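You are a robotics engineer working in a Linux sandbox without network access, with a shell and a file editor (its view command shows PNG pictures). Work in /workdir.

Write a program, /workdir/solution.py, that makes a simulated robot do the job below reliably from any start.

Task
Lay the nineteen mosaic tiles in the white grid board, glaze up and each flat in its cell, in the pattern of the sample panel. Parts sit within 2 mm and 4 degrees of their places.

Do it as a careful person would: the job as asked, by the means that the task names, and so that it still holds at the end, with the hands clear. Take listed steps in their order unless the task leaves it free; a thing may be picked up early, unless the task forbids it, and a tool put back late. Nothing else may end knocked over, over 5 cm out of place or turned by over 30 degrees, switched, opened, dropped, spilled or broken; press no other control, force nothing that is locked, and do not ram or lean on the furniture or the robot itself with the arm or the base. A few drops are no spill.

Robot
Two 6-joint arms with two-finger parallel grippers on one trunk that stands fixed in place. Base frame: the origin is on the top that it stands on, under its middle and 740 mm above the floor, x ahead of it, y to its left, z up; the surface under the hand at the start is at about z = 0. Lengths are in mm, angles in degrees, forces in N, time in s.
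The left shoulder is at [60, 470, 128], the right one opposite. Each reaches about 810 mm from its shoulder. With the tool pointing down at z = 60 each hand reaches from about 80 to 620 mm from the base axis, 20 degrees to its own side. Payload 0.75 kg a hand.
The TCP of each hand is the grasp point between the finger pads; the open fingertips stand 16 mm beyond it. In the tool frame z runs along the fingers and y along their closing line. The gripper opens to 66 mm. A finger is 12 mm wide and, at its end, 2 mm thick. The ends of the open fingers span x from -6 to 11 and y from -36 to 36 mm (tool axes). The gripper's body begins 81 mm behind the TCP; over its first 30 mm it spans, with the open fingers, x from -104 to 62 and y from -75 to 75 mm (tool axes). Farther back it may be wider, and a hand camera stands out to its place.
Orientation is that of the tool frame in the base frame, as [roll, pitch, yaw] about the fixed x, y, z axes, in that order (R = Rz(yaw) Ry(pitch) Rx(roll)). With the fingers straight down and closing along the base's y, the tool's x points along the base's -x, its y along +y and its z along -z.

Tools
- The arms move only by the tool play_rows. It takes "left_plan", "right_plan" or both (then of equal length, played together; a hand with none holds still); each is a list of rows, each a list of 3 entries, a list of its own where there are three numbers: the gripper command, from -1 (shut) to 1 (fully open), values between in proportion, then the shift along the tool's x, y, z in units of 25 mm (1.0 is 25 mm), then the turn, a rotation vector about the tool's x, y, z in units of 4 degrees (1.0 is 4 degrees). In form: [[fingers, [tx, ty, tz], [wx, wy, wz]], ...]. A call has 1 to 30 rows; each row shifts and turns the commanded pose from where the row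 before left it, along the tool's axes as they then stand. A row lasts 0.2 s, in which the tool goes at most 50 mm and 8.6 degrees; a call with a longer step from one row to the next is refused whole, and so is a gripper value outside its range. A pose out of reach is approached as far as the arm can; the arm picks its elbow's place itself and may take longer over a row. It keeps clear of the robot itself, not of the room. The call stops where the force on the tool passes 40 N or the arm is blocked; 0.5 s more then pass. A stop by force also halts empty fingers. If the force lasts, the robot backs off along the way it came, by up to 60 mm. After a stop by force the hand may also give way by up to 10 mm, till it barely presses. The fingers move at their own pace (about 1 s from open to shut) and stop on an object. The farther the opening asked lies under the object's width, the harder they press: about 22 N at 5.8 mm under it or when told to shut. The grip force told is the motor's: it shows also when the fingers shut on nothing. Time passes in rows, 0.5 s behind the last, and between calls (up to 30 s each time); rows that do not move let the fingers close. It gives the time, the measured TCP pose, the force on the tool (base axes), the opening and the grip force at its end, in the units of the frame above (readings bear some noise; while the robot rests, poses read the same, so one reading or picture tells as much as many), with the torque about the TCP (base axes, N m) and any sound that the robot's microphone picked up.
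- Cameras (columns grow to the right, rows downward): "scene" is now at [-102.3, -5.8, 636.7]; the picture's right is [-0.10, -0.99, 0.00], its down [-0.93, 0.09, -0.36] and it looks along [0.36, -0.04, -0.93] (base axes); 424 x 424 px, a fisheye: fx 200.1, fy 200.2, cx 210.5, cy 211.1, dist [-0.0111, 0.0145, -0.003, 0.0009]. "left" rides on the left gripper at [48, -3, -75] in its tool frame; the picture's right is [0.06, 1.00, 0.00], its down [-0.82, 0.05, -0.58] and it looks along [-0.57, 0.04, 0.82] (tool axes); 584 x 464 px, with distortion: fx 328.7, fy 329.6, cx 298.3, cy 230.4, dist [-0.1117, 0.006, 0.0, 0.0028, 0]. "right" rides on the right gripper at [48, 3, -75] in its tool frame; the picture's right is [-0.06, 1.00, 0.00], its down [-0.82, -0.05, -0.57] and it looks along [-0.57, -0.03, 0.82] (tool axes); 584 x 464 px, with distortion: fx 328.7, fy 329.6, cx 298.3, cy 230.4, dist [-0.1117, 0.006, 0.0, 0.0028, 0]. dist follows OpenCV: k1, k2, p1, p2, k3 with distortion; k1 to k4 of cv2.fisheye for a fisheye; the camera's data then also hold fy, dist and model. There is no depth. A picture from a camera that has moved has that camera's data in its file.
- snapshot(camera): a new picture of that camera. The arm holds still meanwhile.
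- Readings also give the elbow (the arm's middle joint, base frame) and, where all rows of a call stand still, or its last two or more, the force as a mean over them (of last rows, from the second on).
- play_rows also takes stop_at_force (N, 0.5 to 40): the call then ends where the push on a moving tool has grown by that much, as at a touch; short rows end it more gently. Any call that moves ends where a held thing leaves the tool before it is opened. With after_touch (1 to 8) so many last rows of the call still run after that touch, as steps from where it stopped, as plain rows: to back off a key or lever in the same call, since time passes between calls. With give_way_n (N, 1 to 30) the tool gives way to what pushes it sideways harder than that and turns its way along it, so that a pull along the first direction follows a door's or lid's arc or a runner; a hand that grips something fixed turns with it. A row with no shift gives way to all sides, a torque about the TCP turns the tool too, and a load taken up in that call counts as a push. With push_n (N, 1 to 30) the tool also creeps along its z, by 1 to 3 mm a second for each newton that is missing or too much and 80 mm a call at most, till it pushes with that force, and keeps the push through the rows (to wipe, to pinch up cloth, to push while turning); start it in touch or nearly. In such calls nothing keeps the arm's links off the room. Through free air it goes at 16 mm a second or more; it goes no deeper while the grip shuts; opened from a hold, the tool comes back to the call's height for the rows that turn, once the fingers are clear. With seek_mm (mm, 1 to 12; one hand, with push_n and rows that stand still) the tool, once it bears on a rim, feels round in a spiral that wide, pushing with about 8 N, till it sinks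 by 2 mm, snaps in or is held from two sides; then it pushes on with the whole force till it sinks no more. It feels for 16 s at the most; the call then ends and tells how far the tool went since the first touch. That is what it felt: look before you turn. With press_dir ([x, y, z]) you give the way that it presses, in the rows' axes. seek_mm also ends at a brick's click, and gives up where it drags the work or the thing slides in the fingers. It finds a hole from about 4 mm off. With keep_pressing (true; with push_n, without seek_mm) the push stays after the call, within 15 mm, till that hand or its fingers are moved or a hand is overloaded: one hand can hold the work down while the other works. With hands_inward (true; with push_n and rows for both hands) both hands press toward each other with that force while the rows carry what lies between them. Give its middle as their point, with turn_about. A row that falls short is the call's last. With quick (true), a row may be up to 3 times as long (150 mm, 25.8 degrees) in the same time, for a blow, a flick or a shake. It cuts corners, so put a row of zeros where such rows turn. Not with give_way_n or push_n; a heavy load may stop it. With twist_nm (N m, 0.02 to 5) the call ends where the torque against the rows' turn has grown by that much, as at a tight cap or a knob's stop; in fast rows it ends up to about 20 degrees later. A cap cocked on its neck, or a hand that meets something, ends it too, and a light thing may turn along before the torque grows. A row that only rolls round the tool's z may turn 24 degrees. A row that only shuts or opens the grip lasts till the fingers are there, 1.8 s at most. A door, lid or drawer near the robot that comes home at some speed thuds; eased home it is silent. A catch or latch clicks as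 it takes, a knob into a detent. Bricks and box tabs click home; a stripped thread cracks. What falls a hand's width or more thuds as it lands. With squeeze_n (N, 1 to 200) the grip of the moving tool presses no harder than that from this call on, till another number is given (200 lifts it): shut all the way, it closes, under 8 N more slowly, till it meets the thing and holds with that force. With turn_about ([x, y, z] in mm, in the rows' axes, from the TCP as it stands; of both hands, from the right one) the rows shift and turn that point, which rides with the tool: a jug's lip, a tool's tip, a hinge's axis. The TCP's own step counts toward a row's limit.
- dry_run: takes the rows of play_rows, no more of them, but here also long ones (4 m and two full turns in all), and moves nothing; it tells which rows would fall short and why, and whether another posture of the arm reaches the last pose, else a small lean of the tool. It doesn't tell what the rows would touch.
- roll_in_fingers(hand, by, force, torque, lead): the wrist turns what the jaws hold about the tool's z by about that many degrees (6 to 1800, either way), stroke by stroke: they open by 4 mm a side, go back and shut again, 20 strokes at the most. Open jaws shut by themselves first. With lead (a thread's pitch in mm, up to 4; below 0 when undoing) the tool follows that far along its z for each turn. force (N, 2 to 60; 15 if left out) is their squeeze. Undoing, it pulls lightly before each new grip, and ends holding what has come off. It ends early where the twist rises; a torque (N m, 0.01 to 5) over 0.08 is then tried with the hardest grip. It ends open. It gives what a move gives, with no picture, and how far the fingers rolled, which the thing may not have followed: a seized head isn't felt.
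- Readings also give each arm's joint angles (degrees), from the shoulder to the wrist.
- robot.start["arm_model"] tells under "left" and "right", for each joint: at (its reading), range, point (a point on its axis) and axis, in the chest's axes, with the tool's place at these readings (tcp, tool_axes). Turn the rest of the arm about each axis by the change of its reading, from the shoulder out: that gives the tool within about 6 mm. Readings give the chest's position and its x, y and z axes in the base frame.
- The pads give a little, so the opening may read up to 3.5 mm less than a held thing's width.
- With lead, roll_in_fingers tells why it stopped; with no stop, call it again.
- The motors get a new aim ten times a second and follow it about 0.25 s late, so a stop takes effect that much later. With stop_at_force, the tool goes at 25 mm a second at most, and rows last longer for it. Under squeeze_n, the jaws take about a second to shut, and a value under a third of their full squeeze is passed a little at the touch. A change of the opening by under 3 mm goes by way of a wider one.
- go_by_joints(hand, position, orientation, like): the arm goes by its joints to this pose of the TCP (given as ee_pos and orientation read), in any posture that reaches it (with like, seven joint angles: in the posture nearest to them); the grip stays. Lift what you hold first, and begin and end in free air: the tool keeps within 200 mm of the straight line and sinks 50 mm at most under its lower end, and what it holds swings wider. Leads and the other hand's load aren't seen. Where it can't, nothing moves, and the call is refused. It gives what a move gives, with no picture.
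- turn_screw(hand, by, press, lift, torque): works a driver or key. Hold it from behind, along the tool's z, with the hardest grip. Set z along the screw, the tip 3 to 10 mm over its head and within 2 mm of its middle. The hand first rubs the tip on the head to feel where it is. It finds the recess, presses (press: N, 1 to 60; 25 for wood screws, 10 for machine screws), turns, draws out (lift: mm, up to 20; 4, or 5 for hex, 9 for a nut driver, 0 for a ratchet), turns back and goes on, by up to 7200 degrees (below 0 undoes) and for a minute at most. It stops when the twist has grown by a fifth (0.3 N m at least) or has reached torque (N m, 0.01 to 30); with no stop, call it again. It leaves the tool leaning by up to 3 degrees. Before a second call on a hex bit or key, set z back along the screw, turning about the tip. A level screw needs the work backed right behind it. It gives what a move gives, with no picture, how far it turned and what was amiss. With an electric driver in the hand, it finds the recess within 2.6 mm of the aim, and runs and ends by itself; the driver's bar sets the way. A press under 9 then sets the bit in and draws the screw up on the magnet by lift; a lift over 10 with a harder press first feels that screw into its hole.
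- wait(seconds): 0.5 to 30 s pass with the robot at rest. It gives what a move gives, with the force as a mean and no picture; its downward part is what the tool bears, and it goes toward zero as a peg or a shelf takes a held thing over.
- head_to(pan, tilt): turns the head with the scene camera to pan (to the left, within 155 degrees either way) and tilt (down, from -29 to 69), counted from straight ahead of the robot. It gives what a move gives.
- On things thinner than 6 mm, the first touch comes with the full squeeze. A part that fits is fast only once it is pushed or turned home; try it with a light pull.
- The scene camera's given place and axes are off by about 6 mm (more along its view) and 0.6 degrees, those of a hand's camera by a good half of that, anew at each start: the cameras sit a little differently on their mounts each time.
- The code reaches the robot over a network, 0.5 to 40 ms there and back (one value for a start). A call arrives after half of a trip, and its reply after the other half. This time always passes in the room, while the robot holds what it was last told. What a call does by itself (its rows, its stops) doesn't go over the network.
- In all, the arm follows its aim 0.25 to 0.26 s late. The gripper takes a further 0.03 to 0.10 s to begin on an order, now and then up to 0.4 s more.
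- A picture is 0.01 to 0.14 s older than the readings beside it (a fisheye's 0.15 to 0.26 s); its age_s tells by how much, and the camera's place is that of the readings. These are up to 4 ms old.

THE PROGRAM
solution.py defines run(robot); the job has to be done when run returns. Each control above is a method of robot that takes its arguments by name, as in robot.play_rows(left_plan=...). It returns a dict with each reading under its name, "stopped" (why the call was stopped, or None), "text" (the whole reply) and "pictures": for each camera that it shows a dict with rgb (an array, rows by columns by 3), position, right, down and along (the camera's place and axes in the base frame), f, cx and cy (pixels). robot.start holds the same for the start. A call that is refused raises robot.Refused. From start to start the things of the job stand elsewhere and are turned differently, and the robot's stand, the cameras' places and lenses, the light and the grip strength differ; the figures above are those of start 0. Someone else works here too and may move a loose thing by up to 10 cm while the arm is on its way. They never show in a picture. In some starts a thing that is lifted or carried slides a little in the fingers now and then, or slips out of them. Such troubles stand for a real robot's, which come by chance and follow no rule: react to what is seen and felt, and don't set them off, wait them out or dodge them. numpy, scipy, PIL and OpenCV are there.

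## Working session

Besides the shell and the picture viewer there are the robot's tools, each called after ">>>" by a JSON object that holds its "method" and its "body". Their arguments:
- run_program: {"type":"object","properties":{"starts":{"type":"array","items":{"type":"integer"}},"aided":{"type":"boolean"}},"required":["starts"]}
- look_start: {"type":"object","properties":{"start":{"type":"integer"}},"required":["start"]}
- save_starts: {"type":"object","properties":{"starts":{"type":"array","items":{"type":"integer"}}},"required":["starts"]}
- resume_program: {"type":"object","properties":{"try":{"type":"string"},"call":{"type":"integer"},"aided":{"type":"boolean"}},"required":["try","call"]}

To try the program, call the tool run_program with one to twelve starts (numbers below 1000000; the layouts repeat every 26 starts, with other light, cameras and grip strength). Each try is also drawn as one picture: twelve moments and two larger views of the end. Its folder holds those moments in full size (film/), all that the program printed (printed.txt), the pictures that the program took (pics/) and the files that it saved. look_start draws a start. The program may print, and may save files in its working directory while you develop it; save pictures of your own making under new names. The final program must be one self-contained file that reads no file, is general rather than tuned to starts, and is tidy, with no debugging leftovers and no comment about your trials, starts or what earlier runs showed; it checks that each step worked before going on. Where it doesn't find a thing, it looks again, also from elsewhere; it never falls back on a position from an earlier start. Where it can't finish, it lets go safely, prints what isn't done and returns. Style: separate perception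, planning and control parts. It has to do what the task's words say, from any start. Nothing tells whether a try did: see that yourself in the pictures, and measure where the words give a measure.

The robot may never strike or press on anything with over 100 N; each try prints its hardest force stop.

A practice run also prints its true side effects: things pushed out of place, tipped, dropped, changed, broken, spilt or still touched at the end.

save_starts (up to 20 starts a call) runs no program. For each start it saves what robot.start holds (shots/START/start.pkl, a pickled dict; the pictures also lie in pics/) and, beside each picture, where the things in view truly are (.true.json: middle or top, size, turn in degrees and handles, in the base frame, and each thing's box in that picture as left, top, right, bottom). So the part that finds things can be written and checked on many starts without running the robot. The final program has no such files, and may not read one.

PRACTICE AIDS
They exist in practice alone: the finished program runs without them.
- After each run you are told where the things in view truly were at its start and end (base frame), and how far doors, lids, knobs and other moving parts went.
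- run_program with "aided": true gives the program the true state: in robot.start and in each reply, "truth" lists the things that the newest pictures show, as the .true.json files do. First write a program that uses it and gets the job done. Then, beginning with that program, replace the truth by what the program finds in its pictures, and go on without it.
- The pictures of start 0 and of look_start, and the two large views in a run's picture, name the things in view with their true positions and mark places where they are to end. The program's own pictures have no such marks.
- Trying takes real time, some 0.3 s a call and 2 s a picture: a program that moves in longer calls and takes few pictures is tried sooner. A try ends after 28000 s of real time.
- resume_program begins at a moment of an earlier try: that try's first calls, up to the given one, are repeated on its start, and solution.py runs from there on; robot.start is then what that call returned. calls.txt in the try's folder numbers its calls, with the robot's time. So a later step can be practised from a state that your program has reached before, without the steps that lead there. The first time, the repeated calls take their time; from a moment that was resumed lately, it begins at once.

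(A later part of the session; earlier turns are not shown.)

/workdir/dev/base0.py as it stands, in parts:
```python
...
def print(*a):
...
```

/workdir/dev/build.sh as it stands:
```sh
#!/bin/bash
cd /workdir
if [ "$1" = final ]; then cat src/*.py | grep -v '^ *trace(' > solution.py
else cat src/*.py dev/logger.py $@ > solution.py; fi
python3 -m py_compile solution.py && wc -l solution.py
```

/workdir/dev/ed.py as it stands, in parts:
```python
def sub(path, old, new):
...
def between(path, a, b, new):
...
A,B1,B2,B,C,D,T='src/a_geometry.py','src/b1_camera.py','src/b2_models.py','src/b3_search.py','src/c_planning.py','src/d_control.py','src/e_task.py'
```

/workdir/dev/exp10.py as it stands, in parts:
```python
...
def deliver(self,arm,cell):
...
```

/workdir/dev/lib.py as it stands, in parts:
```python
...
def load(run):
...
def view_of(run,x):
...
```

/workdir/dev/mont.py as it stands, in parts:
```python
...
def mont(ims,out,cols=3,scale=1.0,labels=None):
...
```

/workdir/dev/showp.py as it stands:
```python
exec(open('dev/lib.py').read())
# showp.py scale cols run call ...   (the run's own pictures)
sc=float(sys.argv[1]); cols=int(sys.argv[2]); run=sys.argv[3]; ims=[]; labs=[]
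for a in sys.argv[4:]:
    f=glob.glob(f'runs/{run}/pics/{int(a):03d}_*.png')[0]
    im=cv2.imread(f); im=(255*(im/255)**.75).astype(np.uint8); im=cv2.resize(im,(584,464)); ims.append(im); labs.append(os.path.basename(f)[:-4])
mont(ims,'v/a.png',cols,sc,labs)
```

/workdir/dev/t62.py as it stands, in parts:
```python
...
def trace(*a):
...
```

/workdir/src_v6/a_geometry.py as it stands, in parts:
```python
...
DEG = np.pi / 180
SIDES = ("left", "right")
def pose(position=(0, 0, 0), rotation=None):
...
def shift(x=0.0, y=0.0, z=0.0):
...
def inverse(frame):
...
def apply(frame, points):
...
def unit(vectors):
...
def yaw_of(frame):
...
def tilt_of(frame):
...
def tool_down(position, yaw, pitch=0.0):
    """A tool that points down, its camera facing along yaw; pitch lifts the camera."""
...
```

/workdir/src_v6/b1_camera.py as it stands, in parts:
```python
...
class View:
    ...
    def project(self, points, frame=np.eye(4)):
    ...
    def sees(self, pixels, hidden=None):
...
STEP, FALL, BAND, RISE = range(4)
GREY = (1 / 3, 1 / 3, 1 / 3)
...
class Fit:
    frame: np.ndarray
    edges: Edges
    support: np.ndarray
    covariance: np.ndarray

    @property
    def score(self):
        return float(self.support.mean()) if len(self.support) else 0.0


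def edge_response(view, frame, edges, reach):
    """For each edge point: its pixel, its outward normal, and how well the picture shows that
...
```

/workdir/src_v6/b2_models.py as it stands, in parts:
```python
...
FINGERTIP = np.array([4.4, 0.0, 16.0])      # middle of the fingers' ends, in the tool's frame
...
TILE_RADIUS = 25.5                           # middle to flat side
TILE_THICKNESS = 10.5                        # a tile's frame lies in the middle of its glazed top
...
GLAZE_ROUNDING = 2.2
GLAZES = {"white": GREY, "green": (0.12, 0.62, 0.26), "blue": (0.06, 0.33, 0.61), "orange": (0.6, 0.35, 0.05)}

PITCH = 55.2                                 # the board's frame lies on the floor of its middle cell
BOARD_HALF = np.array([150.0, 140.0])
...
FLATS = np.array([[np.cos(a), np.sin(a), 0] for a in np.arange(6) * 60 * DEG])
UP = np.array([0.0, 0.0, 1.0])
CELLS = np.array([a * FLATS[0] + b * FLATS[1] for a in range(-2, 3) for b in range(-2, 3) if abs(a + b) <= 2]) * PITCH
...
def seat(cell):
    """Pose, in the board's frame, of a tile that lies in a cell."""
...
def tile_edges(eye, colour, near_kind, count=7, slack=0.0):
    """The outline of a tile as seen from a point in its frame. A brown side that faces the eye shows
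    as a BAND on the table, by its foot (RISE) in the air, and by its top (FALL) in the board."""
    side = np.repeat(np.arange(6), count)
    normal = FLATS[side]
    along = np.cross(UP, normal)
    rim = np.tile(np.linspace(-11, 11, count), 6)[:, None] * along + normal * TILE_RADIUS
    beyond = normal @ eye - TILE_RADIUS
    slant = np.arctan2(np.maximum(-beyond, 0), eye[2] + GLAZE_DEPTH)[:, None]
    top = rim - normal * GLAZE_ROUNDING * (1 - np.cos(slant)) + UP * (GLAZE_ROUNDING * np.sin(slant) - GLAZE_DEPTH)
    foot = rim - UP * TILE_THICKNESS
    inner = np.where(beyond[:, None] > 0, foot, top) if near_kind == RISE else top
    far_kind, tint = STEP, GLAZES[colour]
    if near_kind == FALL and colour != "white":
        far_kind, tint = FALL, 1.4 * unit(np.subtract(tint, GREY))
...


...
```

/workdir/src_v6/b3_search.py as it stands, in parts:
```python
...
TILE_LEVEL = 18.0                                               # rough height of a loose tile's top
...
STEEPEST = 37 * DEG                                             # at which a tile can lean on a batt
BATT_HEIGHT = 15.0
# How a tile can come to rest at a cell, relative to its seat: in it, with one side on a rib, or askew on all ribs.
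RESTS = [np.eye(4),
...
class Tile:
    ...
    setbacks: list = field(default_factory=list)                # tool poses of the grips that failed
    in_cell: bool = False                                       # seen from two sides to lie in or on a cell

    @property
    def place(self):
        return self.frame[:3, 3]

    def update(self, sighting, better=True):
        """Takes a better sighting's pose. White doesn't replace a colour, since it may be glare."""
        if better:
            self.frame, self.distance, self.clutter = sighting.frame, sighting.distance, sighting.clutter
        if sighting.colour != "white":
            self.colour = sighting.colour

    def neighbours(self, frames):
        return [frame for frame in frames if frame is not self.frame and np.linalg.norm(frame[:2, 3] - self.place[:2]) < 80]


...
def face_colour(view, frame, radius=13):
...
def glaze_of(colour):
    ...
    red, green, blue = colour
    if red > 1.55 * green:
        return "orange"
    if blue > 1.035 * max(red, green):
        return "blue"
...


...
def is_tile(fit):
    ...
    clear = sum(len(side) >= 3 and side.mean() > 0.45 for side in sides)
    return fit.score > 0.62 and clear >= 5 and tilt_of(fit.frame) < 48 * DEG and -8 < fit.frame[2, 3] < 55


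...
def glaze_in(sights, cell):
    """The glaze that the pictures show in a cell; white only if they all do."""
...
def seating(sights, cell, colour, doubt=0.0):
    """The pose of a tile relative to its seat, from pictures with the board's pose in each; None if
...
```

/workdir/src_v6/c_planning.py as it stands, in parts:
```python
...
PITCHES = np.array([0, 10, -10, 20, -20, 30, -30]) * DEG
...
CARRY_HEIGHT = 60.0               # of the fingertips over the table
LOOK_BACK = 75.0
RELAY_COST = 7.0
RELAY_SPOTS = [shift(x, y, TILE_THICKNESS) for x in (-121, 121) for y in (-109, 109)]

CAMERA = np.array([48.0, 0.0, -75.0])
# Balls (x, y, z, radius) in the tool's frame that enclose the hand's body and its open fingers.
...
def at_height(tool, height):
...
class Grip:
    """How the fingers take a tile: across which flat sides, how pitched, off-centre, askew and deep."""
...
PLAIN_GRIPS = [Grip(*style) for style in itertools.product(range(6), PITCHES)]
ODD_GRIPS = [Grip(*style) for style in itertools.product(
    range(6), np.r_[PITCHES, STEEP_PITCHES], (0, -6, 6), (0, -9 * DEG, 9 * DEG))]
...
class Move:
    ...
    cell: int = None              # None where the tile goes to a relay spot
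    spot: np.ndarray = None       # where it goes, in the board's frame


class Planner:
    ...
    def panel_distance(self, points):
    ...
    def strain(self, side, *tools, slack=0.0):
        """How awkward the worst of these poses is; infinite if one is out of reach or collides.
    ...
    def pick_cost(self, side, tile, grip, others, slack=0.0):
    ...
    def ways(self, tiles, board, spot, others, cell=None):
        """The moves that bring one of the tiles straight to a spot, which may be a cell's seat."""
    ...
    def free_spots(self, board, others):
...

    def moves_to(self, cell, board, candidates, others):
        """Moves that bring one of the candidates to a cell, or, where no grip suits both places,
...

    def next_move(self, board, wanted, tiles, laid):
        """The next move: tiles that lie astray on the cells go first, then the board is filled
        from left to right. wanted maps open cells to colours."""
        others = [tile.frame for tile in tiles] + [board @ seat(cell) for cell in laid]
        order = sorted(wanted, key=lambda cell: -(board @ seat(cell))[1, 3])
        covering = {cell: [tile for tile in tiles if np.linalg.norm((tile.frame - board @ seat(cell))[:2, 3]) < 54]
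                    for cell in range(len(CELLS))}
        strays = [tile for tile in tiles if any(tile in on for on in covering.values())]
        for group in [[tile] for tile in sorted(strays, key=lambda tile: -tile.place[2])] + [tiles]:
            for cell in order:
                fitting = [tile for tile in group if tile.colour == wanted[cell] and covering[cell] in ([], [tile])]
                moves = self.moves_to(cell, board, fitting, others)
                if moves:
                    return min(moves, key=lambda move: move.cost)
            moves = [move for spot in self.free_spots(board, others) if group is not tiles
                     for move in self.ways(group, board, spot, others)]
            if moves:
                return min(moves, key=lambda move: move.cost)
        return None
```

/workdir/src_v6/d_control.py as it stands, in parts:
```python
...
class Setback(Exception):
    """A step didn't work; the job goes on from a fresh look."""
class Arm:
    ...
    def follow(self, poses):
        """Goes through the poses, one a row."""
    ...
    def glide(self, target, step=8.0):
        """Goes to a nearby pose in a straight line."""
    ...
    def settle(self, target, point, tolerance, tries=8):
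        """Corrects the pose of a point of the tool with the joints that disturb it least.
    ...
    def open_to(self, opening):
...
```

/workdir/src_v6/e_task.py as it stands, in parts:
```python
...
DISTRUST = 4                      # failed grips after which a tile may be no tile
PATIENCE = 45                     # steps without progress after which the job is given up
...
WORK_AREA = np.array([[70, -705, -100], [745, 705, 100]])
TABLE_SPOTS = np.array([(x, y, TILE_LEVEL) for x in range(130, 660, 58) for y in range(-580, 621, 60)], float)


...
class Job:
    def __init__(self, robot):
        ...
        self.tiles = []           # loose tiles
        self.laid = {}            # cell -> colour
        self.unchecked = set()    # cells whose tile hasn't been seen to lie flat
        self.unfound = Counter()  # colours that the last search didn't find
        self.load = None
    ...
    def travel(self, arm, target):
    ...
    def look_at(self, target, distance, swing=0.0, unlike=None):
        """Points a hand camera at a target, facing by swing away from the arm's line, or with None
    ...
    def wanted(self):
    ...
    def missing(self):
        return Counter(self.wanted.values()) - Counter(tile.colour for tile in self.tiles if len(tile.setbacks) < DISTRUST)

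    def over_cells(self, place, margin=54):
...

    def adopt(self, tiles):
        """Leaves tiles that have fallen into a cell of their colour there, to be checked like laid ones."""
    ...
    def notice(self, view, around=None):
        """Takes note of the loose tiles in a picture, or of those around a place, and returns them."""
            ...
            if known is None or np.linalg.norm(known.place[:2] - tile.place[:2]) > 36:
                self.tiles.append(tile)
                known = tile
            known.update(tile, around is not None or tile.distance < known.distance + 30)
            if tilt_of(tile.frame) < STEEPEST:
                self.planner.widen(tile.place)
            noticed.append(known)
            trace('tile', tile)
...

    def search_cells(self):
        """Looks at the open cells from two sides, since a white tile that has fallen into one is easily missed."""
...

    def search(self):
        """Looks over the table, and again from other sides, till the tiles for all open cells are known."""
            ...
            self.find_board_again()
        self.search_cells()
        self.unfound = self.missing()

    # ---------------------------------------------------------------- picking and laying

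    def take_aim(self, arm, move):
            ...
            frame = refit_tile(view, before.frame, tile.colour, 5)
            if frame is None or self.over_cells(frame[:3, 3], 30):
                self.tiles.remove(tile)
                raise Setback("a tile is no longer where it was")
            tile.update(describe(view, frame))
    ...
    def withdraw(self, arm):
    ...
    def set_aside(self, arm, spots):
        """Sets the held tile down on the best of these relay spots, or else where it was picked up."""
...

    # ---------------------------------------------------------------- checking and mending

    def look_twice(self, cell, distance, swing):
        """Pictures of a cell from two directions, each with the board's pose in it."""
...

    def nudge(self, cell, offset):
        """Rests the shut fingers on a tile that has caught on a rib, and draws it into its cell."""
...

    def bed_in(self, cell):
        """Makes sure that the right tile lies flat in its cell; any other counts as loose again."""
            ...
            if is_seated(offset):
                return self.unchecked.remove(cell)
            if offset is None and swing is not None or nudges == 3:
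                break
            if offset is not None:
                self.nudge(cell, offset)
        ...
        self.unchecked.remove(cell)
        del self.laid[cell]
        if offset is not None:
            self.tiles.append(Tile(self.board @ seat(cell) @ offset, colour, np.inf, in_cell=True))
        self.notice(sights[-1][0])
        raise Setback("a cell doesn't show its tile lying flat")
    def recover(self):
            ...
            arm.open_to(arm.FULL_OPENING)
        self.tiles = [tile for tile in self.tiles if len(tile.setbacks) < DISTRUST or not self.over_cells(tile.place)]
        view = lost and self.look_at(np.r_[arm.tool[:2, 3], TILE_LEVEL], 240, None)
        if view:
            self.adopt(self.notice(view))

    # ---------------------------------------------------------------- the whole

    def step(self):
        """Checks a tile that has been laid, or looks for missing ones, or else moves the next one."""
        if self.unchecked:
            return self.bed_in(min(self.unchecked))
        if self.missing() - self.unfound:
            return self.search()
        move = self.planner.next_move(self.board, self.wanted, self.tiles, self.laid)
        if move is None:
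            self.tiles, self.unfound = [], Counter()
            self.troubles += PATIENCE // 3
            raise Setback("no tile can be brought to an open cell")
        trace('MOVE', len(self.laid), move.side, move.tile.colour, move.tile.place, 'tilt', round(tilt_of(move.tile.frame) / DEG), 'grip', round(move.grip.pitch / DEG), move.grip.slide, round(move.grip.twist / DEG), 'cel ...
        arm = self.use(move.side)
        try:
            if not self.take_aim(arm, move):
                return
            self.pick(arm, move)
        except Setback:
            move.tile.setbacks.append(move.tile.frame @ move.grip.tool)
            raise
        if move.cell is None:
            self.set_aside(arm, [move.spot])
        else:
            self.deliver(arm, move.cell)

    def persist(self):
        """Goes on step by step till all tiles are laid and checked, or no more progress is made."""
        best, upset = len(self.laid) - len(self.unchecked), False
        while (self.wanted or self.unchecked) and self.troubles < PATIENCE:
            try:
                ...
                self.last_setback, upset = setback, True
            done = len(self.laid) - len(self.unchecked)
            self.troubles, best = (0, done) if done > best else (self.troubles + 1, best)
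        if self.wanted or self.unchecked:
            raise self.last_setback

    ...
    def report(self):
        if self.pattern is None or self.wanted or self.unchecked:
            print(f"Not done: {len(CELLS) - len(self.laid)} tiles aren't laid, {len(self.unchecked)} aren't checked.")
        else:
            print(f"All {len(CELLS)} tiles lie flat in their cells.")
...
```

View /workdir/v/a.png

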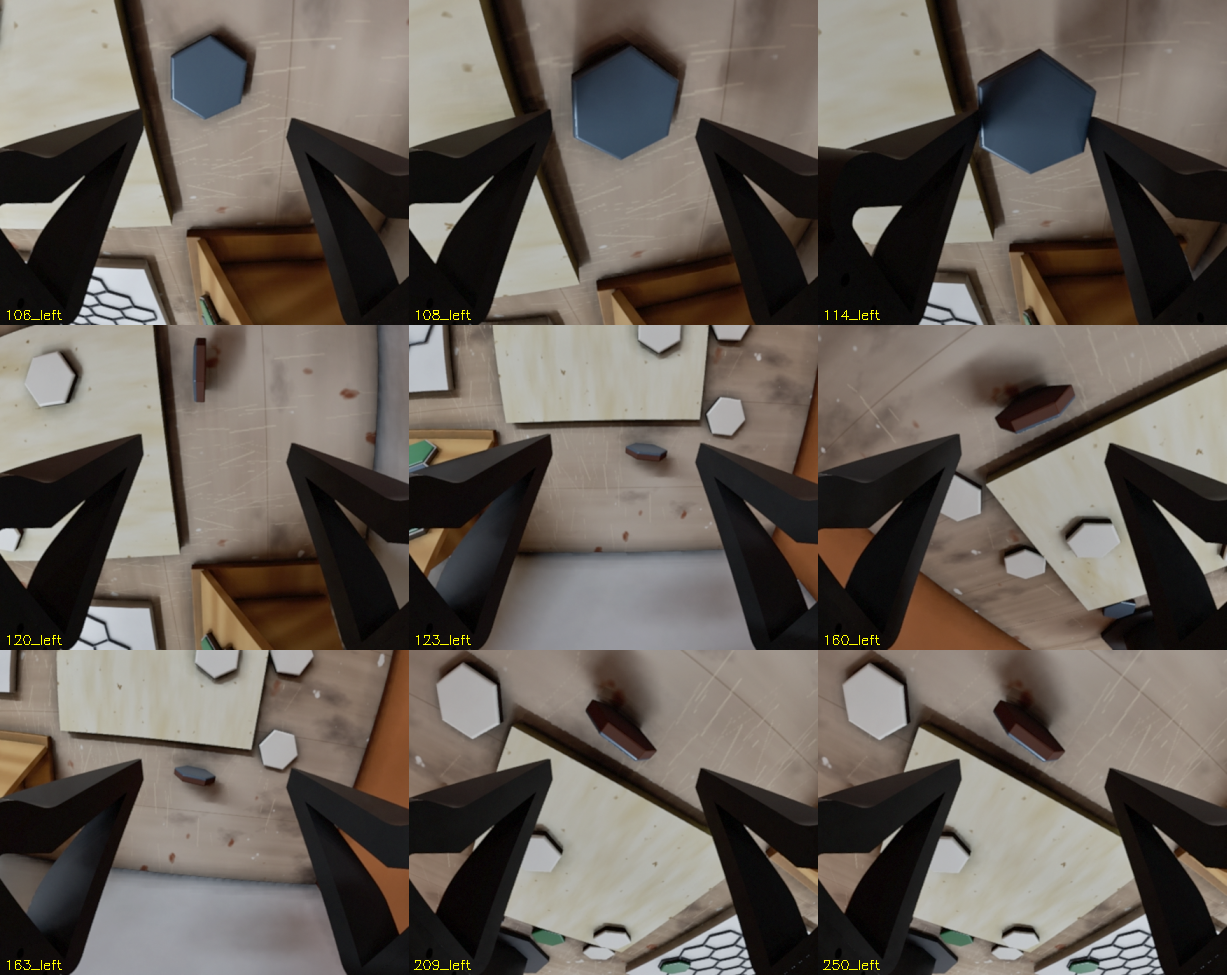

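```bash
cd /workdir && rm -f v/a.png; python3 dev/showp.py 0.7 3 020_start56 110 112 114 116 118 120; ls runs/020_start56/pics | grep -E "^1[01][0-9].*png" | tr '\n' ' '; echo; for d in runs/01[3-9]_start* runs/021*; do [ -f $d/out.txt ] && grep -H -E "TEXT.*(left|slip|leaves|thud)" $d/out.txt | cut -c1-230; done | head -50
```

```text
100_left.png 102_left.png 106_left.png 108_left.png 114_left.png 
runs/013_start13/out.txt:[200] TEXT left joints allow a turn about the tool's z of: [160.0, -190.0] | stopped in row 25 (left hand): the held thing left the tool; the commanded pose is now the measured one
runs/013_start13/out.txt:[696] TEXT right joints allow a turn about the tool's z of: [150.0, -200.0] | stopped in row 8 (right hand): the held thing left the tool; the commanded pose is now the measured one
runs/013_start20/out.txt:[758] TEXT left joints allow a turn about the tool's z of: [70.0, -20.0] | stops so far: 1, the hardest at 48 N | stopped in row 3 (left hand): the force on the tool passed its limit at 48 N (the readings 
runs/013_start4/out.txt:[219] TEXT left joints allow a turn about the tool's z of: [80.0, -260.0] | stopped in row 9 (left hand): the held thing left the tool; the commanded pose is now the measured one
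runs/013_start7/out.txt:[283] TEXT left joints allow a turn about the tool's z of: [180.0, -160.0] | stopped in row 7 (left hand): the held thing left the tool; the commanded pose is now the measured one
runs/013_start7/out.txt:[643] TEXT right joints allow a turn about the tool's z of: [140.0, -200.0] | stopped in row 13 (right hand): the held thing left the tool; the commanded pose is now the measured one
runs/013_start9/out.txt:[623] TEXT left joints allow a turn about the tool's z of: [120.0, -220.0] | stopped in row 16 (left hand): the held thing left the tool; the commanded pose is now the measured one
runs/016_start13/out.txt:[158] TEXT left joints allow a turn about the tool's z of: [90.0, -260.0] | stopped in row 7 (left hand): the held thing left the tool; the commanded pose is now the measured one
runs/016_start13/out.txt:[441] TEXT right joints allow a turn about the tool's z of: [60.0, -290.0] | stopped in row 7 (right hand): the held thing left the tool; the commanded pose is now the measured one
runs/016_start15/out.txt:[210] TEXT left joints allow a turn about the tool's z of: [160.0, -190.0] | stopped in row 16 (left hand): the held thing left the tool; the commanded pose is now the measured one
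runs/016_start19/out.txt:[197] TEXT left joints allow a turn about the tool's z of: [20.0, -100.0] | stops so far: 1, the hardest at 40 N | stopped in row 1 (left hand): the force on the tool passed its limit at 40 N (the readings
runs/016_start19/out.txt:[865] TEXT left joints allow a turn about the tool's z of: [160.0, -190.0] | stops so far: 2, the hardest at 40 N | stopped in row 1 (left hand): the force on the tool passed its limit at 40 N (the reading
runs/016_start19/out.txt:[877] TEXT left joints allow a turn about the tool's z of: [160.0, -190.0] | stops so far: 3, the hardest at 40 N | stopped in row 1 (left hand): the force on the tool passed its limit at 40 N (the reading
runs/016_start21/out.txt:[331] TEXT right joints allow a turn about the tool's z of: [220.0, -130.0] | stopped in row 7 (right hand): the held thing left the tool; the commanded pose is now the measured one
runs/016_start21/out.txt:[384] TEXT left joints allow a turn about the tool's z of: [170.0, -170.0] | the left upper arm leant on something, up to 42 N | hardest press of base, trunk or arm so far: 39 N | stops so far: 1 | stopped
runs/016_start21/out.txt:[420] TEXT left joints allow a turn about the tool's z of: [170.0, -180.0] | hardest press of base, trunk or arm so far: 39 N | stops so far: 2, the hardest at 40 N | stopped in row 4 (left hand): the forc
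runs/016_start21/out.txt:[453] TEXT left joints allow a turn about the tool's z of: [170.0, -170.0] | hardest press of base, trunk or arm so far: 39 N | stops so far: 3, the hardest at 40 N | stopped in row 8 (left hand): the forc
runs/016_start21/out.txt:[499] TEXT left joints allow a turn about the tool's z of: [170.0, -180.0] | hardest press of base, trunk or arm so far: 39 N | stops so far: 4, the hardest at 40 N | stopped in row 4 (left hand): the forc
runs/016_start21/out.txt:[538] TEXT left joints allow a turn about the tool's z of: [150.0, -190.0] | hardest press of base, trunk or arm so far: 39 N | stops so far: 5, the hardest at 40 N | stopped in row 5 (left hand): the forc
runs/016_start21/out.txt:[541] TEXT left joints allow a turn about the tool's z of: [160.0, -190.0] | hardest press of base, trunk or arm so far: 39 N | stops so far: 6, the hardest at 40 N | stopped in row 5 (left hand): the forc
runs/016_start21/out.txt:[576] TEXT left joints allow a turn about the tool's z of: [170.0, -170.0] | the left upper arm leant on something, up to 68 N | hardest press of base, trunk or arm so far: 67 N | stops so far: 7, the hard
runs/016_start22/out.txt:[589] TEXT left joints allow a turn about the tool's z of: [200.0, -150.0] | stopped in row 19 (left hand): the held thing left the tool; the commanded pose is now the measured one
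runs/016_start22/out.txt:[963] TEXT left joints allow a turn about the tool's z of: [30.0, -50.0] | stops so far: 1, the hardest at 40 N | stopped in row 1 (left hand): the force on the tool passed its limit at 40 N (the readings 
runs/016_start23/out.txt:[334] TEXT left joints allow a turn about the tool's z of: [210.0, -130.0] | stopped in row 7 (left hand): the held thing left the tool; the commanded pose is now the measured one
runs/016_start4/out.txt:[139] TEXT left joints allow a turn about the tool's z of: [300.0, -40.0] | stopped in row 10 (left hand): the held thing left the tool; the commanded pose is now the measured one
runs/016_start4/out.txt:[236] TEXT left joints allow a turn about the tool's z of: [120.0, -230.0] | stopped in row 8 (left hand): the held thing left the tool; the commanded pose is now the measured one
runs/016_start4/out.txt:[249] TEXT left joints allow a turn about the tool's z of: [120.0, -220.0] | stopped in row 9 (left hand): the held thing left the tool; the commanded pose is now the measured one
runs/016_start4/out.txt:[594] TEXT right joints allow a turn about the tool's z of: [190.0, -160.0] | stopped in row 7 (right hand): the held thing left the tool; the commanded pose is now the measured one
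runs/016_start9/out.txt:[171] TEXT left joints allow a turn about the tool's z of: [30.0, -320.0] | stopped in row 7 (left hand): the held thing left the tool; the commanded pose is now the measured one
runs/016_start9/out.txt:[611] TEXT left joints allow a turn about the tool's z of: [30.0, -60.0] | stops so far: 1, the hardest at 40 N | stopped in row 1 (left hand): the force on the tool passed its limit at 40 N (the readings a
runs/017_start24/out.txt:[438] TEXT right joints allow a turn about the tool's z of: [70.0, -280.0] | stopped in row 10 (right hand): the held thing left the tool; the commanded pose is now the measured one
runs/017_start30/out.txt:[442] TEXT right joints allow a turn about the tool's z of: [190.0, -150.0] | stopped in row 3 (right hand): the held thing left the tool; the commanded pose is now the measured one
runs/017_start30/out.txt:[482] TEXT left joints allow a turn about the tool's z of: [220.0, -120.0] | stopped in row 9 (left hand): the held thing left the tool; the commanded pose is now the measured one
runs/017_start47/out.txt:[366] TEXT left joints allow a turn about the tool's z of: [120.0, -220.0] | stopped in row 6 (left hand): the held thing left the tool; the commanded pose is now the measured one
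runs/018_start24/out.txt:[356] TEXT right joints allow a turn about the tool's z of: [310.0, -30.0] | stopped in row 7 (right hand): the held thing left the tool; the commanded pose is now the measured one
runs/018_start47/out.txt:[59] TEXT left joints allow a turn about the tool's z of: [60.0, -280.0] | stopped in row 9 (left hand): the held thing left the tool; the commanded pose is now the measured one
runs/018_start47/out.txt:[459] TEXT left joints allow a turn about the tool's z of: [170.0, -180.0] | stopped in row 14 (left hand): the held thing left the tool; the commanded pose is now the measured one
runs/018_start48/out.txt:[526] TEXT left joints allow a turn about the tool's z of: [30.0, -50.0] | stops so far: 1, the hardest at 40 N | stopped in row 1 (left hand): the force on the tool passed its limit at 40 N (the readings 
runs/019_start12/out.txt:[1090] TEXT left hand out of reach, approached as far as the arm can: row 1 (row 1: the arm can't take that pose from this posture; short by 0.0 mm and 3.0 degrees) | left joints allow a turn about the too
runs/019_start2/out.txt:[482] TEXT left joints allow a turn about the tool's z of: [180.0, -170.0] | stopped in row 7 (left hand): the held thing left the tool; the commanded pose is now the measured one
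runs/021_start56/out.txt:[375] TEXT right joints allow a turn about the tool's z of: [50.0, -300.0] | stopped in row 11 (right hand): the held thing left the tool; the commanded pose is now the measured oneTraceback (most recent call last):
  File "/workdir/dev/showp.py", line 5, in <module>
    f=glob.glob(f'runs/{run}/pics/{int(a):03d}_*.png')[0]
      ~~~~~~~~~~~~~~~~~~~~~~~~~~~~~~~~~~~~~~~~~~~~~~~~^^^
IndexError: list index out of range
```

View /workdir/v/a.png

```text
The path /workdir/v/a.png does not exist. Please provide a valid path.
```

```bash
cd /workdir && python3 --version && cat > dev/t80.py <<'EOF'
exec(open('dev/lib.py').read())
for n,pts in {160:[(310,118),(290,130),(330,100)],209:[(300,110),(310,125)],120:[(287,60)],123:[(340,186)]}.items():
    im=cv2.imread(f'runs/020_start56/pics/{n}_left.png')[...,::-1]
    print(n,[tuple(np.median(im[y-2:y+3,x-2:x+3].reshape(-1,3),0)) for x,y in pts])
# orange faces in the logs
rows=[]
for d in sorted(glob.glob('runs/017_start*')):
    run=d[5:]; L=load(run); cols=[]
    for x in L['looks']:
        for tag,a in x['notes']: pass
        if x['laid'].get(9)=='orange' and x['board'] is not None:
            v=view_of(run,x); f=x['board']@seat(9); p=v.project([f[:3,3]])
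            if v.sees(p).all() and 'held' not in x and apply(inverse(v.camera),f[:3,3])[2]>50 and np.linalg.norm(v.camera[:3,3]-f[:3,3])<260: cols.append(face_colour(v,f))
    c=np.array(cols); k=(c[:,1]-c[:,2])/(c[:,0]-c[:,1])
    print(run,len(c),np.median(c,0),'k',np.percentile(k,[0,10,50,100]),'r/g',np.percentile(c[:,0]/c[:,1],[0,10,50]))
EOF
python3 dev/t80.py
python3 - <<'EOF'
exec(open('/workdir/dev/lib.py').read())
ims=[];labs=[]
for s in list(range(52,64))+[]:
    f=sorted(glob.glob(f'runs/020_start{s}/pics/*_right.png'))[8]
    ims.append(cv2.imread(f)); labs.append(str(s))
for d in sorted(glob.glob('runs/017_start*')):
    L=load(d[5:]); x=[x for x in L['looks'] if x['side']=='right'][7]; ims.append(view_of(d[5:],x).rgb[...,::-1].clip(0,255).astype(np.uint8)); labs.append(d[9:])
os.system('rm -f v/a.png'); mont(ims,'v/a.png',6,0.36,labs)
EOF
```

```text
Python 3.13.15
160 [(np.float64(15.0), np.float64(5.0), np.float64(3.0)), (np.float64(19.0), np.float64(6.0), np.float64(5.0)), (np.float64(13.0), np.float64(5.0), np.float64(3.0))]
209 [(np.float64(15.0), np.float64(5.0), np.float64(4.0)), (np.float64(46.0), np.float64(25.0), np.float64(20.0))]
120 [(np.float64(44.0), np.float64(24.0), np.float64(19.0))]
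123 [(np.float64(41.0), np.float64(24.0), np.float64(24.0))]
017_start16 33 [168.76  86.27  24.83] k [0.56 0.57 0.67 0.76] r/g [1.38 1.82 2.02]
017_start24 32 [190.62  92.85  26.94] k [ 0.31  0.56  0.66 33.92] r/g [1.   1.44 2.04]
017_start27 33 [180.45  95.    33.41] k [0.34 0.51 0.67 0.82] r/g [1.12 1.24 1.88]
017_start29 26 [190.59 101.21  39.72] k [0.3  0.53 0.66 0.75] r/g [1.13 1.32 1.88]
017_start30 34 [167.33  86.37  25.43] k [0.52 0.6  0.7  0.78] r/g [1.57 1.85 1.98]
017_start35 31 [152.18  77.42  25.64] k [0.48 0.51 0.69 0.79] r/g [1.21 1.92 1.97]
017_start36 41 [173.38  86.08  29.11] k [0.48 0.55 0.63 0.73] r/g [1.19 1.71 2.02]
017_start40 25 [164.74  79.97  22.69] k [0.53 0.56 0.68 0.74] r/g [1.99 2.02 2.06]
017_start44 26 [166.77  81.36  24.35] k [0.47 0.52 0.61 0.71] r/g [1.63 1.96 2.07]
017_start47 36 [160.22  79.75  26.03] k [0.46 0.55 0.63 0.74] r/g [1.15 1.49 2.03]
017_start48 30 [182.66  99.18  33.71] k [0.41 0.57 0.7  0.83] r/g [1.15 1.69 1.89]
017_start51 36 [185.6   95.31  34.1 ] k [0.43 0.5  0.64 0.76] r/g [1.15 1.18 1.93]
```

View /workdir/v/a.png

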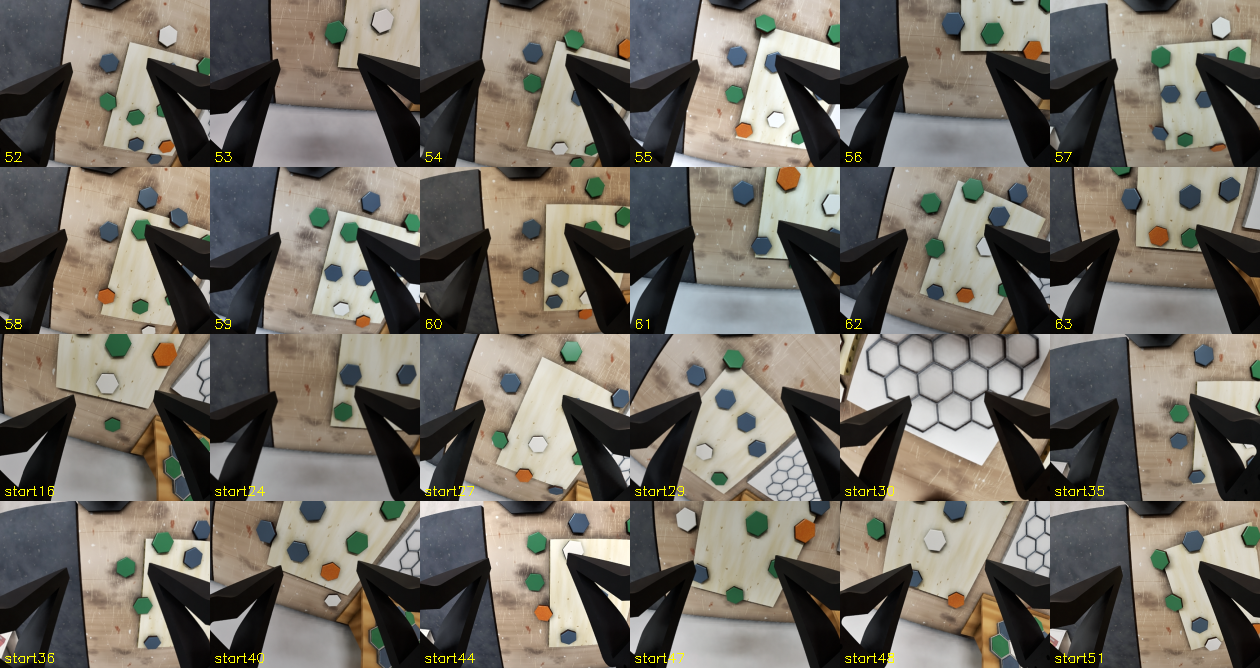

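```bash
cd /workdir && cat dev/ed.py && cat > dev/e1.py <<'EOF'
exec(open('dev/ed.py').read())
# ---- perception
sub(B2,'''GLAZES = {"white": GREY, "green": (0.12, 0.62, 0.26), "blue": (0.06, 0.33, 0.61), "orange": (0.6, 0.35, 0.05)}
''','''GLAZES = {"white": GREY, "green": (0.12, 0.62, 0.26), "blue": (0.06, 0.33, 0.61), "orange": (0.6, 0.35, 0.05)}
CLAY = "clay"                                # the colour of a tile that shows its dark brown back
''')
sub(B2,'''    side = np.repeat(np.arange(6), count)
    normal = FLATS[side]
    along = np.cross(UP, normal)
    rim =''','''    near_kind = RISE if colour == CLAY else near_kind
    side = np.repeat(np.arange(6), count)
    normal = FLATS[side]
    along = np.cross(UP, normal)
    rim =''')
sub(B2,'far_kind, tint = STEP, GLAZES[colour]','far_kind, tint = STEP, GLAZES.get(colour, GREY)')
sub(B,'''    if red > 1.55 * green:
        return "orange"
''','''    if red > 1.25 * green and green - blue < 0.42 * (red - green) and red < 110:
        return CLAY
    if red > 1.55 * green:
        return "orange"
''')
sub(B,'''    in_cell: bool = False                                       # seen from two sides to lie in or on a cell

    @property
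    def place(self):
        return self.frame[:3, 3]
''','''    in_cell: bool = False                                       # seen from two sides to lie in or on a cell
    doubtful: bool = False                                      # it may be something that only looks like a tile

    @property
    def place(self):
        return self.frame[:3, 3]

    @property
    def stands(self):
        return tilt_of(self.frame) > STANDING
''')
sub(B,'''BATT_HEIGHT = 15.0
''','''STANDING = 48 * DEG
BATT_HEIGHT = 15.0
''')
sub(B,'tilt_of(fit.frame) < 48 * DEG','tilt_of(fit.frame) < STANDING')
# ---- planning
sub(C,'''RELAY_COST = 7.0
''','''OVERTURN = 106 * DEG              # turned by this much and let go, a tile tips onto its other face
RELAY_COST = 7.0
''')
sub(C,'''ODD_GRIPS = [''','''TURNING_GRIPS = [Grip(*style) for style in itertools.product(range(6), np.array([35, 40, 45]) * DEG)]
ODD_GRIPS = [''')
sub(C,'''    spot: np.ndarray = None       # where it goes, in the board's frame
''','''    spot: np.ndarray = None       # where it goes, in the board's frame; None where it is turned over
''')
between(C,'    def moves_to(','    def next_move(','''    def turnings(self, tiles, others):
        """The moves that take one of the tiles with a grip steep enough to turn it over."""
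        moves = (Move(self.pick_cost(side, tile, grip, others) - grip.pitch / (5 * DEG) + 7, side, tile, grip)
                 for tile, side, grip in itertools.product(tiles, SIDES, TURNING_GRIPS))
        return [move for move in moves if move.cost < np.inf]

    def tipping_pose(self, side, board, grip, others):
        """A tool pose that holds a tile past the upright, just over a free part of the table; or None."""
        shoulder, best = self.kinematics[side].shoulder, (np.inf, None)
        for spot in TABLE_SPOTS[self.panel_distance(TABLE_SPOTS) > 90]:
            room = min([(abs(apply(inverse(board), spot)[:2]) - BOARD_HALF).max(), 100]
                       + [np.linalg.norm(other[:2, 3] - spot[:2]) - TILE_RADIUS for other in others])
            if room > 50 and 240 < np.linalg.norm((spot - shoulder)[:2]) < 460 and abs(spot[1]) < abs(shoulder[1]):
                for yaw in np.arange(0, 360, 20) * DEG:
                    tool = at_height(tool_down(spot, yaw, grip.pitch - OVERTURN), CARRY_HEIGHT)
                    cost = self.strain(side, tool, shift(z=30) @ tool) - room / 20
                    best = (cost, tool) if cost < best[0] else best
        return best[1]

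    def touch_pose(self, side, place, yaw):
        """A tool pose that has the fingertips at a place, as upright and as near a yaw as may be; or None."""
        tools = [tool_down(place, yaw + k * 30 * DEG, pitch) @ pose(-FINGERTIP)
                 for k in (0, 1, -1, 2, -2, 3, -3, 4, -4) for pitch in PITCHES[:5]]
        costs = [self.strain(side, tool, shift(z=40) @ tool) + tilt_of(tool) for tool in tools]
        return tools[np.argmin(costs)] if min(costs) < np.inf else None

    def with_relays(self, direct, candidates, board, others):
        """The moves that direct(candidates) gives, and where none is good, those that bring one of
        the candidates to a corner of the board from which it is picked up anew."""
        moves = list(direct(candidates))
        if candidates and min((move.cost for move in moves), default=np.inf) > RELAY_COST:
            for spot in self.free_spots(board, others):
                onward = min((move.cost for move in direct([Tile(board @ spot, candidates[0].colour, 0)])), default=np.inf)
                if onward < np.inf:
                    moves += [replace(move, cost=move.cost + onward + RELAY_COST)
                              for move in self.ways(candidates, board, spot, others)]
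        return moves

''')
s=open(C).read(); i=s.index('    def next_move(')
open(C,'w').write(s[:i]+'''    def next_move(self, board, wanted, tiles, laid):
        """The next move: tiles that lie astray on the cells go first, then the board is filled from
        left to right, then tiles that lie face down are turned. wanted maps empty cells to colours."""
        others = [tile.frame for tile in tiles] + [board @ seat(cell) for cell in laid]
        order = sorted(wanted, key=lambda cell: -(board @ seat(cell))[1, 3])
        strays = [tile for tile in tiles if any(tile.covers(board, cell) for cell in range(len(CELLS)))]

        def choices():
            for group in [[tile] for tile in sorted(strays, key=lambda tile: -tile.place[2])] + [tiles]:
                for cell in order:
                    covering = [tile for tile in tiles if tile.covers(board, cell)]
                    fitting = [tile for tile in group if tile.colour == wanted[cell] and covering in ([], [tile])]
                    yield self.with_relays(lambda some: self.ways(some, board, seat(cell), others, cell), fitting, board, others)
                if group is not tiles:
                    yield [move for spot in self.free_spots(board, others) for move in self.ways(group, board, spot, others)]
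            face_down = [tile for tile in tiles if tile.colour == CLAY]
            yield self.with_relays(lambda some: self.turnings(some, others), face_down, board, others)

        return next((min(moves, key=lambda move: move.cost) for moves in choices() if moves), None)
''')
sub(B,'''    def neighbours(self, frames):''','''    def covers(self, board, cell):
        return np.linalg.norm((self.frame - board @ seat(cell))[:2, 3]) < 54

    def neighbours(self, frames):''')
sub(T,'''TABLE_SPOTS = np.array([(x, y, TILE_LEVEL) for x in range(130, 660, 58) for y in range(-580, 621, 60)], float)
''','')
sub(C,'''RELAY_SPOTS = [shift(x, y, TILE_THICKNESS) for x in (-121, 121) for y in (-109, 109)]
''','''RELAY_SPOTS = [shift(x, y, TILE_THICKNESS) for x in (-121, 121) for y in (-109, 109)]
TABLE_SPOTS = np.array([(x, y, TILE_LEVEL) for x in range(130, 660, 58) for y in range(-580, 621, 60)], float)
''')
# ---- job
sub(T,'''        self.laid = {}            # cell -> colour
        self.unchecked = set()    # cells whose tile hasn't been seen to lie flat
''','''        self.phantoms = []        # tiles that showed from afar but not from close by
        self.laid = {}            # cell -> colour
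        self.unchecked = set()    # cells yet to be seen with their tile lying flat, or, if open, empty
''')
sub(T,'''        return Counter(self.wanted.values()) - Counter(tile.colour for tile in self.tiles if len(tile.setbacks) < DISTRUST)
''','''        """The glazes that the open cells lack, unless there are as many tiles that show only their back."""
        known = Counter(tile.colour for tile in self.tiles if not tile.doubtful)
        lacking = Counter(self.wanted.values()) - known
        return lacking if sum(lacking.values()) > known[CLAY] else Counter()
''')
sub(T,'''    def adopt(self, tiles):''','''    def suspect_cells(self, place, radius):
        """Has the open cells near a place checked, since a white tile in one is easily missed."""
        self.unchecked |= {cell for cell in self.wanted if np.linalg.norm(apply(self.board, CELLS[cell])[:2] - place[:2]) < radius}

    def forget(self, tile):
        self.tiles.remove(tile)
        self.phantoms.append(tile)
        if tile.colour == "white" and not tile.in_cell:
            self.suspect_cells(tile.place, 28)

    def adopt(self, tiles):''')
sub(T,'''                self.tiles.append(tile)
                known = tile
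''','''                self.tiles.append(tile)
                known = tile
                for phantom in self.phantoms:
                    if np.linalg.norm(phantom.place[:2] - tile.place[:2]) < 20:
                        tile.setbacks, tile.doubtful = phantom.setbacks, around is None
''')
between(T,'    def search_cells(','    def search(self','''    def look_for_fallen(self, place):
        """Looks at a place from several sides till the tile that has fallen there is found."""
        for swing in (None, 0, 70 * DEG, -70 * DEG):
            view = self.look_at(np.r_[place[:2], TILE_LEVEL], 240, swing)
            if view is not None:
                self.adopt(self.notice(view))
            if not self.missing() - self.unfound:
                return

''')
sub(T,'''        self.search_cells()
        self.unfound = self.missing()
''','''        self.unfound = self.missing()
        if self.unfound["white"]:
            self.unchecked |= set(self.wanted)
''')
sub(T,'''            if frame is None or self.over_cells(frame[:3, 3], 30):
                self.tiles.remove(tile)
''','''            if frame is None or self.over_cells(frame[:3, 3], 30) and not tile.in_cell:
                self.forget(tile)
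''')
sub(T,'''    # ---------------------------------------------------------------- checking and mending
''','''    def turn_over(self, arm):
        """Turns the held tile past the upright, just over the table, and lets it tip onto its back."""
        tool = self.planner.tipping_pose(arm.side, self.board, self.load.grip, self.obstacles)
        if tool is None:
            raise Setback("there is no room to turn a tile over")
        self.travel(arm, shift(z=30) @ tool)
        arm.glide(tool)
        arm.open_to(arm.FULL_OPENING)
        self.load = None
        arm.glide(shift(z=30) @ tool)
        trace('TURNED', apply(tool, FINGERTIP), round(yaw_of(tool) / DEG), self.arms[self.active].q / DEG)
        self.look_for_fallen(apply(tool, FINGERTIP))

    # ---------------------------------------------------------------- checking and mending
''')
between(T,'    def nudge(','    def bed_in(','''    def push(self, place, gap, offsets):
        """Brings the shut fingertips to a gap over a place and leads them through these offsets from it."""
        arm = self.arms[self.active]
        touch = self.planner.touch_pose(arm.side, place, yaw_of(arm.tool))
        if touch is not None:
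            arm.open_to(0)
            self.travel(arm, shift(z=40) @ touch)
            arm.glide(shift(z=gap + 2) @ touch)
            arm.settle(shift(z=gap) @ touch, pose(FINGERTIP), (2.0, 1.5, 3 * DEG, 5 * DEG), 2)
            arm.follow([pose(offset) @ touch for offset in offsets])
            self.withdraw(arm)

    def nudge(self, cell, offset):
        """Rests the fingers on a tile that has caught on a rib, and draws it into its cell."""
        place = self.board @ seat(cell)
        way = -unit((place @ offset - place)[:3, 3] * [1, 1, 0]) * (np.hypot(*offset[:2, 3]) + 2.5)
        trace('NUDGED', way)
        self.push((place @ offset)[:3, 3], 4, [way * share - depth * UP for share, depth in
                                               ((0, 0), (0, 3), (0, 5), (0, 5), (0.3, 5), (0.6, 5), (1, 5), (1, 5))])

    def tip_over(self, tile):
        """Pushes on the glaze of a tile that stands on its edge, so that it falls on its back."""
        for swing in (None, 0, 70 * DEG, -70 * DEG):
            view = self.look_at(tile.place, 200, swing)
            if view is not None and tile in self.notice(view, tile.place):
                break
        else:
            self.forget(tile)
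            raise Setback("a tile no longer stands where it did")
        if tile.stands:
            way = -unit(tile.frame[:3, 2] * [1, 1, 0])
            self.tiles.remove(tile)
            trace('TIPPING', tile.place, way)
            self.push(tile.place - 20 * way + 11 * UP, 0, [way * reach for reach in range(6, 45, 6)])
            self.look_for_fallen(tile.place + 35 * way)

    def inspect(self, cell):
        """Makes sure that an open cell is empty, or takes note of the tile in it."""
        place = self.board @ seat(cell)
        if any(tile.covers(self.board, cell) for tile in self.tiles):
            return
        sights = self.look_twice(cell, 170, None)
        offset = seating(sights, cell, "white")
        self.unchecked.remove(cell)
        if offset is not None:
            trace('IN CELL', cell, offset[:3, 3])
            self.tiles.append(Tile(self.board @ seat(cell) @ offset, glaze_in(sights, cell), np.inf, in_cell=True))
            return self.adopt(self.tiles[-1:])
        for view, _ in sights:
            for tile in self.notice(view, place[:3, 3]):
                tile.in_cell = self.over_cells(tile.place, 30)

''')
sub(T,'''        self.unchecked.remove(cell)
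        del self.laid[cell]
        if offset is not None:
            self.tiles.append(''','''        del self.laid[cell]
        if offset is not None:
            self.unchecked.remove(cell)
            self.tiles.append(''')
sub(T,'''        self.tiles = [tile for tile in self.tiles if len(tile.setbacks) < DISTRUST or not self.over_cells(tile.place)]
        view = lost and self.look_at(np.r_[arm.tool[:2, 3], TILE_LEVEL], 240, None)
        if view:
            self.adopt(self.notice(view))
''','''        self.tiles = [tile for tile in self.tiles if len(tile.setbacks) < DISTRUST or not self.over_cells(tile.place)]
        if lost:
            place = apply(arm.tool, FINGERTIP)
            self.look_for_fallen(place)
            if lost.tile.colour == "white" and self.missing():
                self.suspect_cells(place, 100)
''')
between(T,'    def step(','        if move is None:','''    def step(self):
        """Checks cells, or lays a standing tile flat, or looks for missing ones, or else moves the next one."""
        if self.unchecked & set(self.laid):
            return self.bed_in(min(self.unchecked & set(self.laid)))
        for tile in self.tiles:
            if tile.stands:
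                return self.tip_over(tile)
        for cell in sorted(self.unchecked):
            self.inspect(cell)
        if self.missing() - self.unfound:
            return self.search()
        if self.unchecked & set(self.laid) or any(tile.stands for tile in self.tiles):
            return
        empty = {cell: colour for cell, colour in self.wanted.items() if cell not in self.unchecked}
        move = self.planner.next_move(self.board, empty, self.tiles, self.laid)
''')
sub(T,'''            move.tile.setbacks.append(move.tile.frame @ move.grip.tool)
            raise
        if move.cell is None:
            self.set_aside(arm, [move.spot])
        else:
            self.deliver(arm, move.cell)
''','''            move.tile.setbacks.append(move.tile.frame @ move.grip.tool)
            move.tile.doubtful |= len(move.tile.setbacks) >= DISTRUST
            raise
        if move.cell is not None:
            self.deliver(arm, move.cell)
        elif move.spot is not None:
            self.set_aside(arm, [move.spot])
        else:
            self.turn_over(arm)
''')
sub(T,'best, upset = len(self.laid) - len(self.unchecked), False','best, upset = len(self.done), False')
sub(T,'''            done = len(self.laid) - len(self.unchecked)
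            self.troubles, best = (0, done) if done > best else (self.troubles + 1, best)
        if self.wanted or self.unchecked:
''','''            self.troubles, best = (0, len(self.done)) if len(self.done) > best else (self.troubles + 1, best)
        if len(self.done) < len(CELLS):
''')
sub(T,'while (self.wanted or self.unchecked) and self.troubles < PATIENCE','while len(self.done) < len(CELLS) and self.troubles < PATIENCE')
sub(T,'''    @property
    def obstacles(self):''','''    @property
    def done(self):
        return set(self.laid) - self.unchecked

    @property
    def obstacles(self):''')
sub(T,'''        if self.pattern is None or self.wanted or self.unchecked:
            print(f"Not done: {len(CELLS) - len(self.laid)} tiles aren't laid, {len(self.unchecked)} aren't checked.")
''','''        if len(self.done) < len(CELLS):
            print(f"Not done: {len(CELLS) - len(self.laid)} tiles aren't laid, {len(self.laid) - len(self.done)} aren't checked.")
''')
EOF
python3 dev/e1.py && dev/build.sh && cat dev/exp10.py | head -60
```

```text
def sub(path, old, new):
    s=open(path).read(); assert s.count(old)==1,(path,old,s.count(old)); open(path,'w').write(s.replace(old,new))
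def between(path, a, b, new):
    s=open(path).read(); i=s.index(a); j=s.index(b,i); open(path,'w').write(s[:i]+new+s[j:])
A,B1,B2,B,C,D,T='src/a_geometry.py','src/b1_camera.py','src/b2_models.py','src/b3_search.py','src/c_planning.py','src/d_control.py','src/e_task.py'
2123 solution.py
_deliver=Job.deliver; _done=set(); _rng=np.random.default_rng(int(time.time()))
def _misplace(self,arm,cell,others,tag):
    load=self.load; col=load.tile.colour
    others=[c for c in others if c!=cell and self.planner.best_drop(arm.side,self.board,seat(c),load.held,self.obstacles)[0]<5]
    if not others: return
    o=others[_rng.integers(len(others))]; keep=self.pattern[o]; self.pattern[o]=col; _done.add(tag); say('INJECT',tag,col,'into',o,keep)
    try: self.lay(arm,o)
    finally: self.pattern[o]=keep
    self.withdraw(arm); self.load=load; raise Setback('injected')
def deliver(self,arm,cell):
    col=self.load.tile.colour; n=len(self.laid); W=self.wanted
    if col=='white' and 'a' not in _done: _misplace(self,arm,cell,[c for c in W if W[c]!='white'],'a')
    elif col=='white' and n>6 and 'b' not in _done: _misplace(self,arm,cell,[c for c in W if W[c]=='white'],'b')
    elif col=='blue' and n>4 and 'c' not in _done: _misplace(self,arm,cell,[c for c in W if W[c]=='green'],'c')
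    elif n in (9,13,16) and n not in _done:
        _done.add(n); self.rise(arm)
        cost,tw=self.planner.best_drop(arm.side,self.board,seat(cell),self.load.held,self.obstacles,1)
        self.travel(arm,lifted(self.board@seat(cell)@shift(*_rng.uniform(-40,40,2))@turn(2,tw+_rng.uniform(-.4,.4))@inverse(self.load.held)))
        say('INJECT drop',col); arm.open_to(66); raise Setback('injected')
    elif n==11 and n not in _done: _done.add(n); self.board=shift(*_rng.uniform(-45,45,2))@self.board@turn(2,5*DEG); say('INJECT board')
    elif n==15 and n not in _done: _done.add(n); self.board=self.board@pose(PITCH*FLATS[_rng.integers(6)]); say('INJECT lattice')
    return _deliver(self,arm,cell)
Job.deliver=deliver
```

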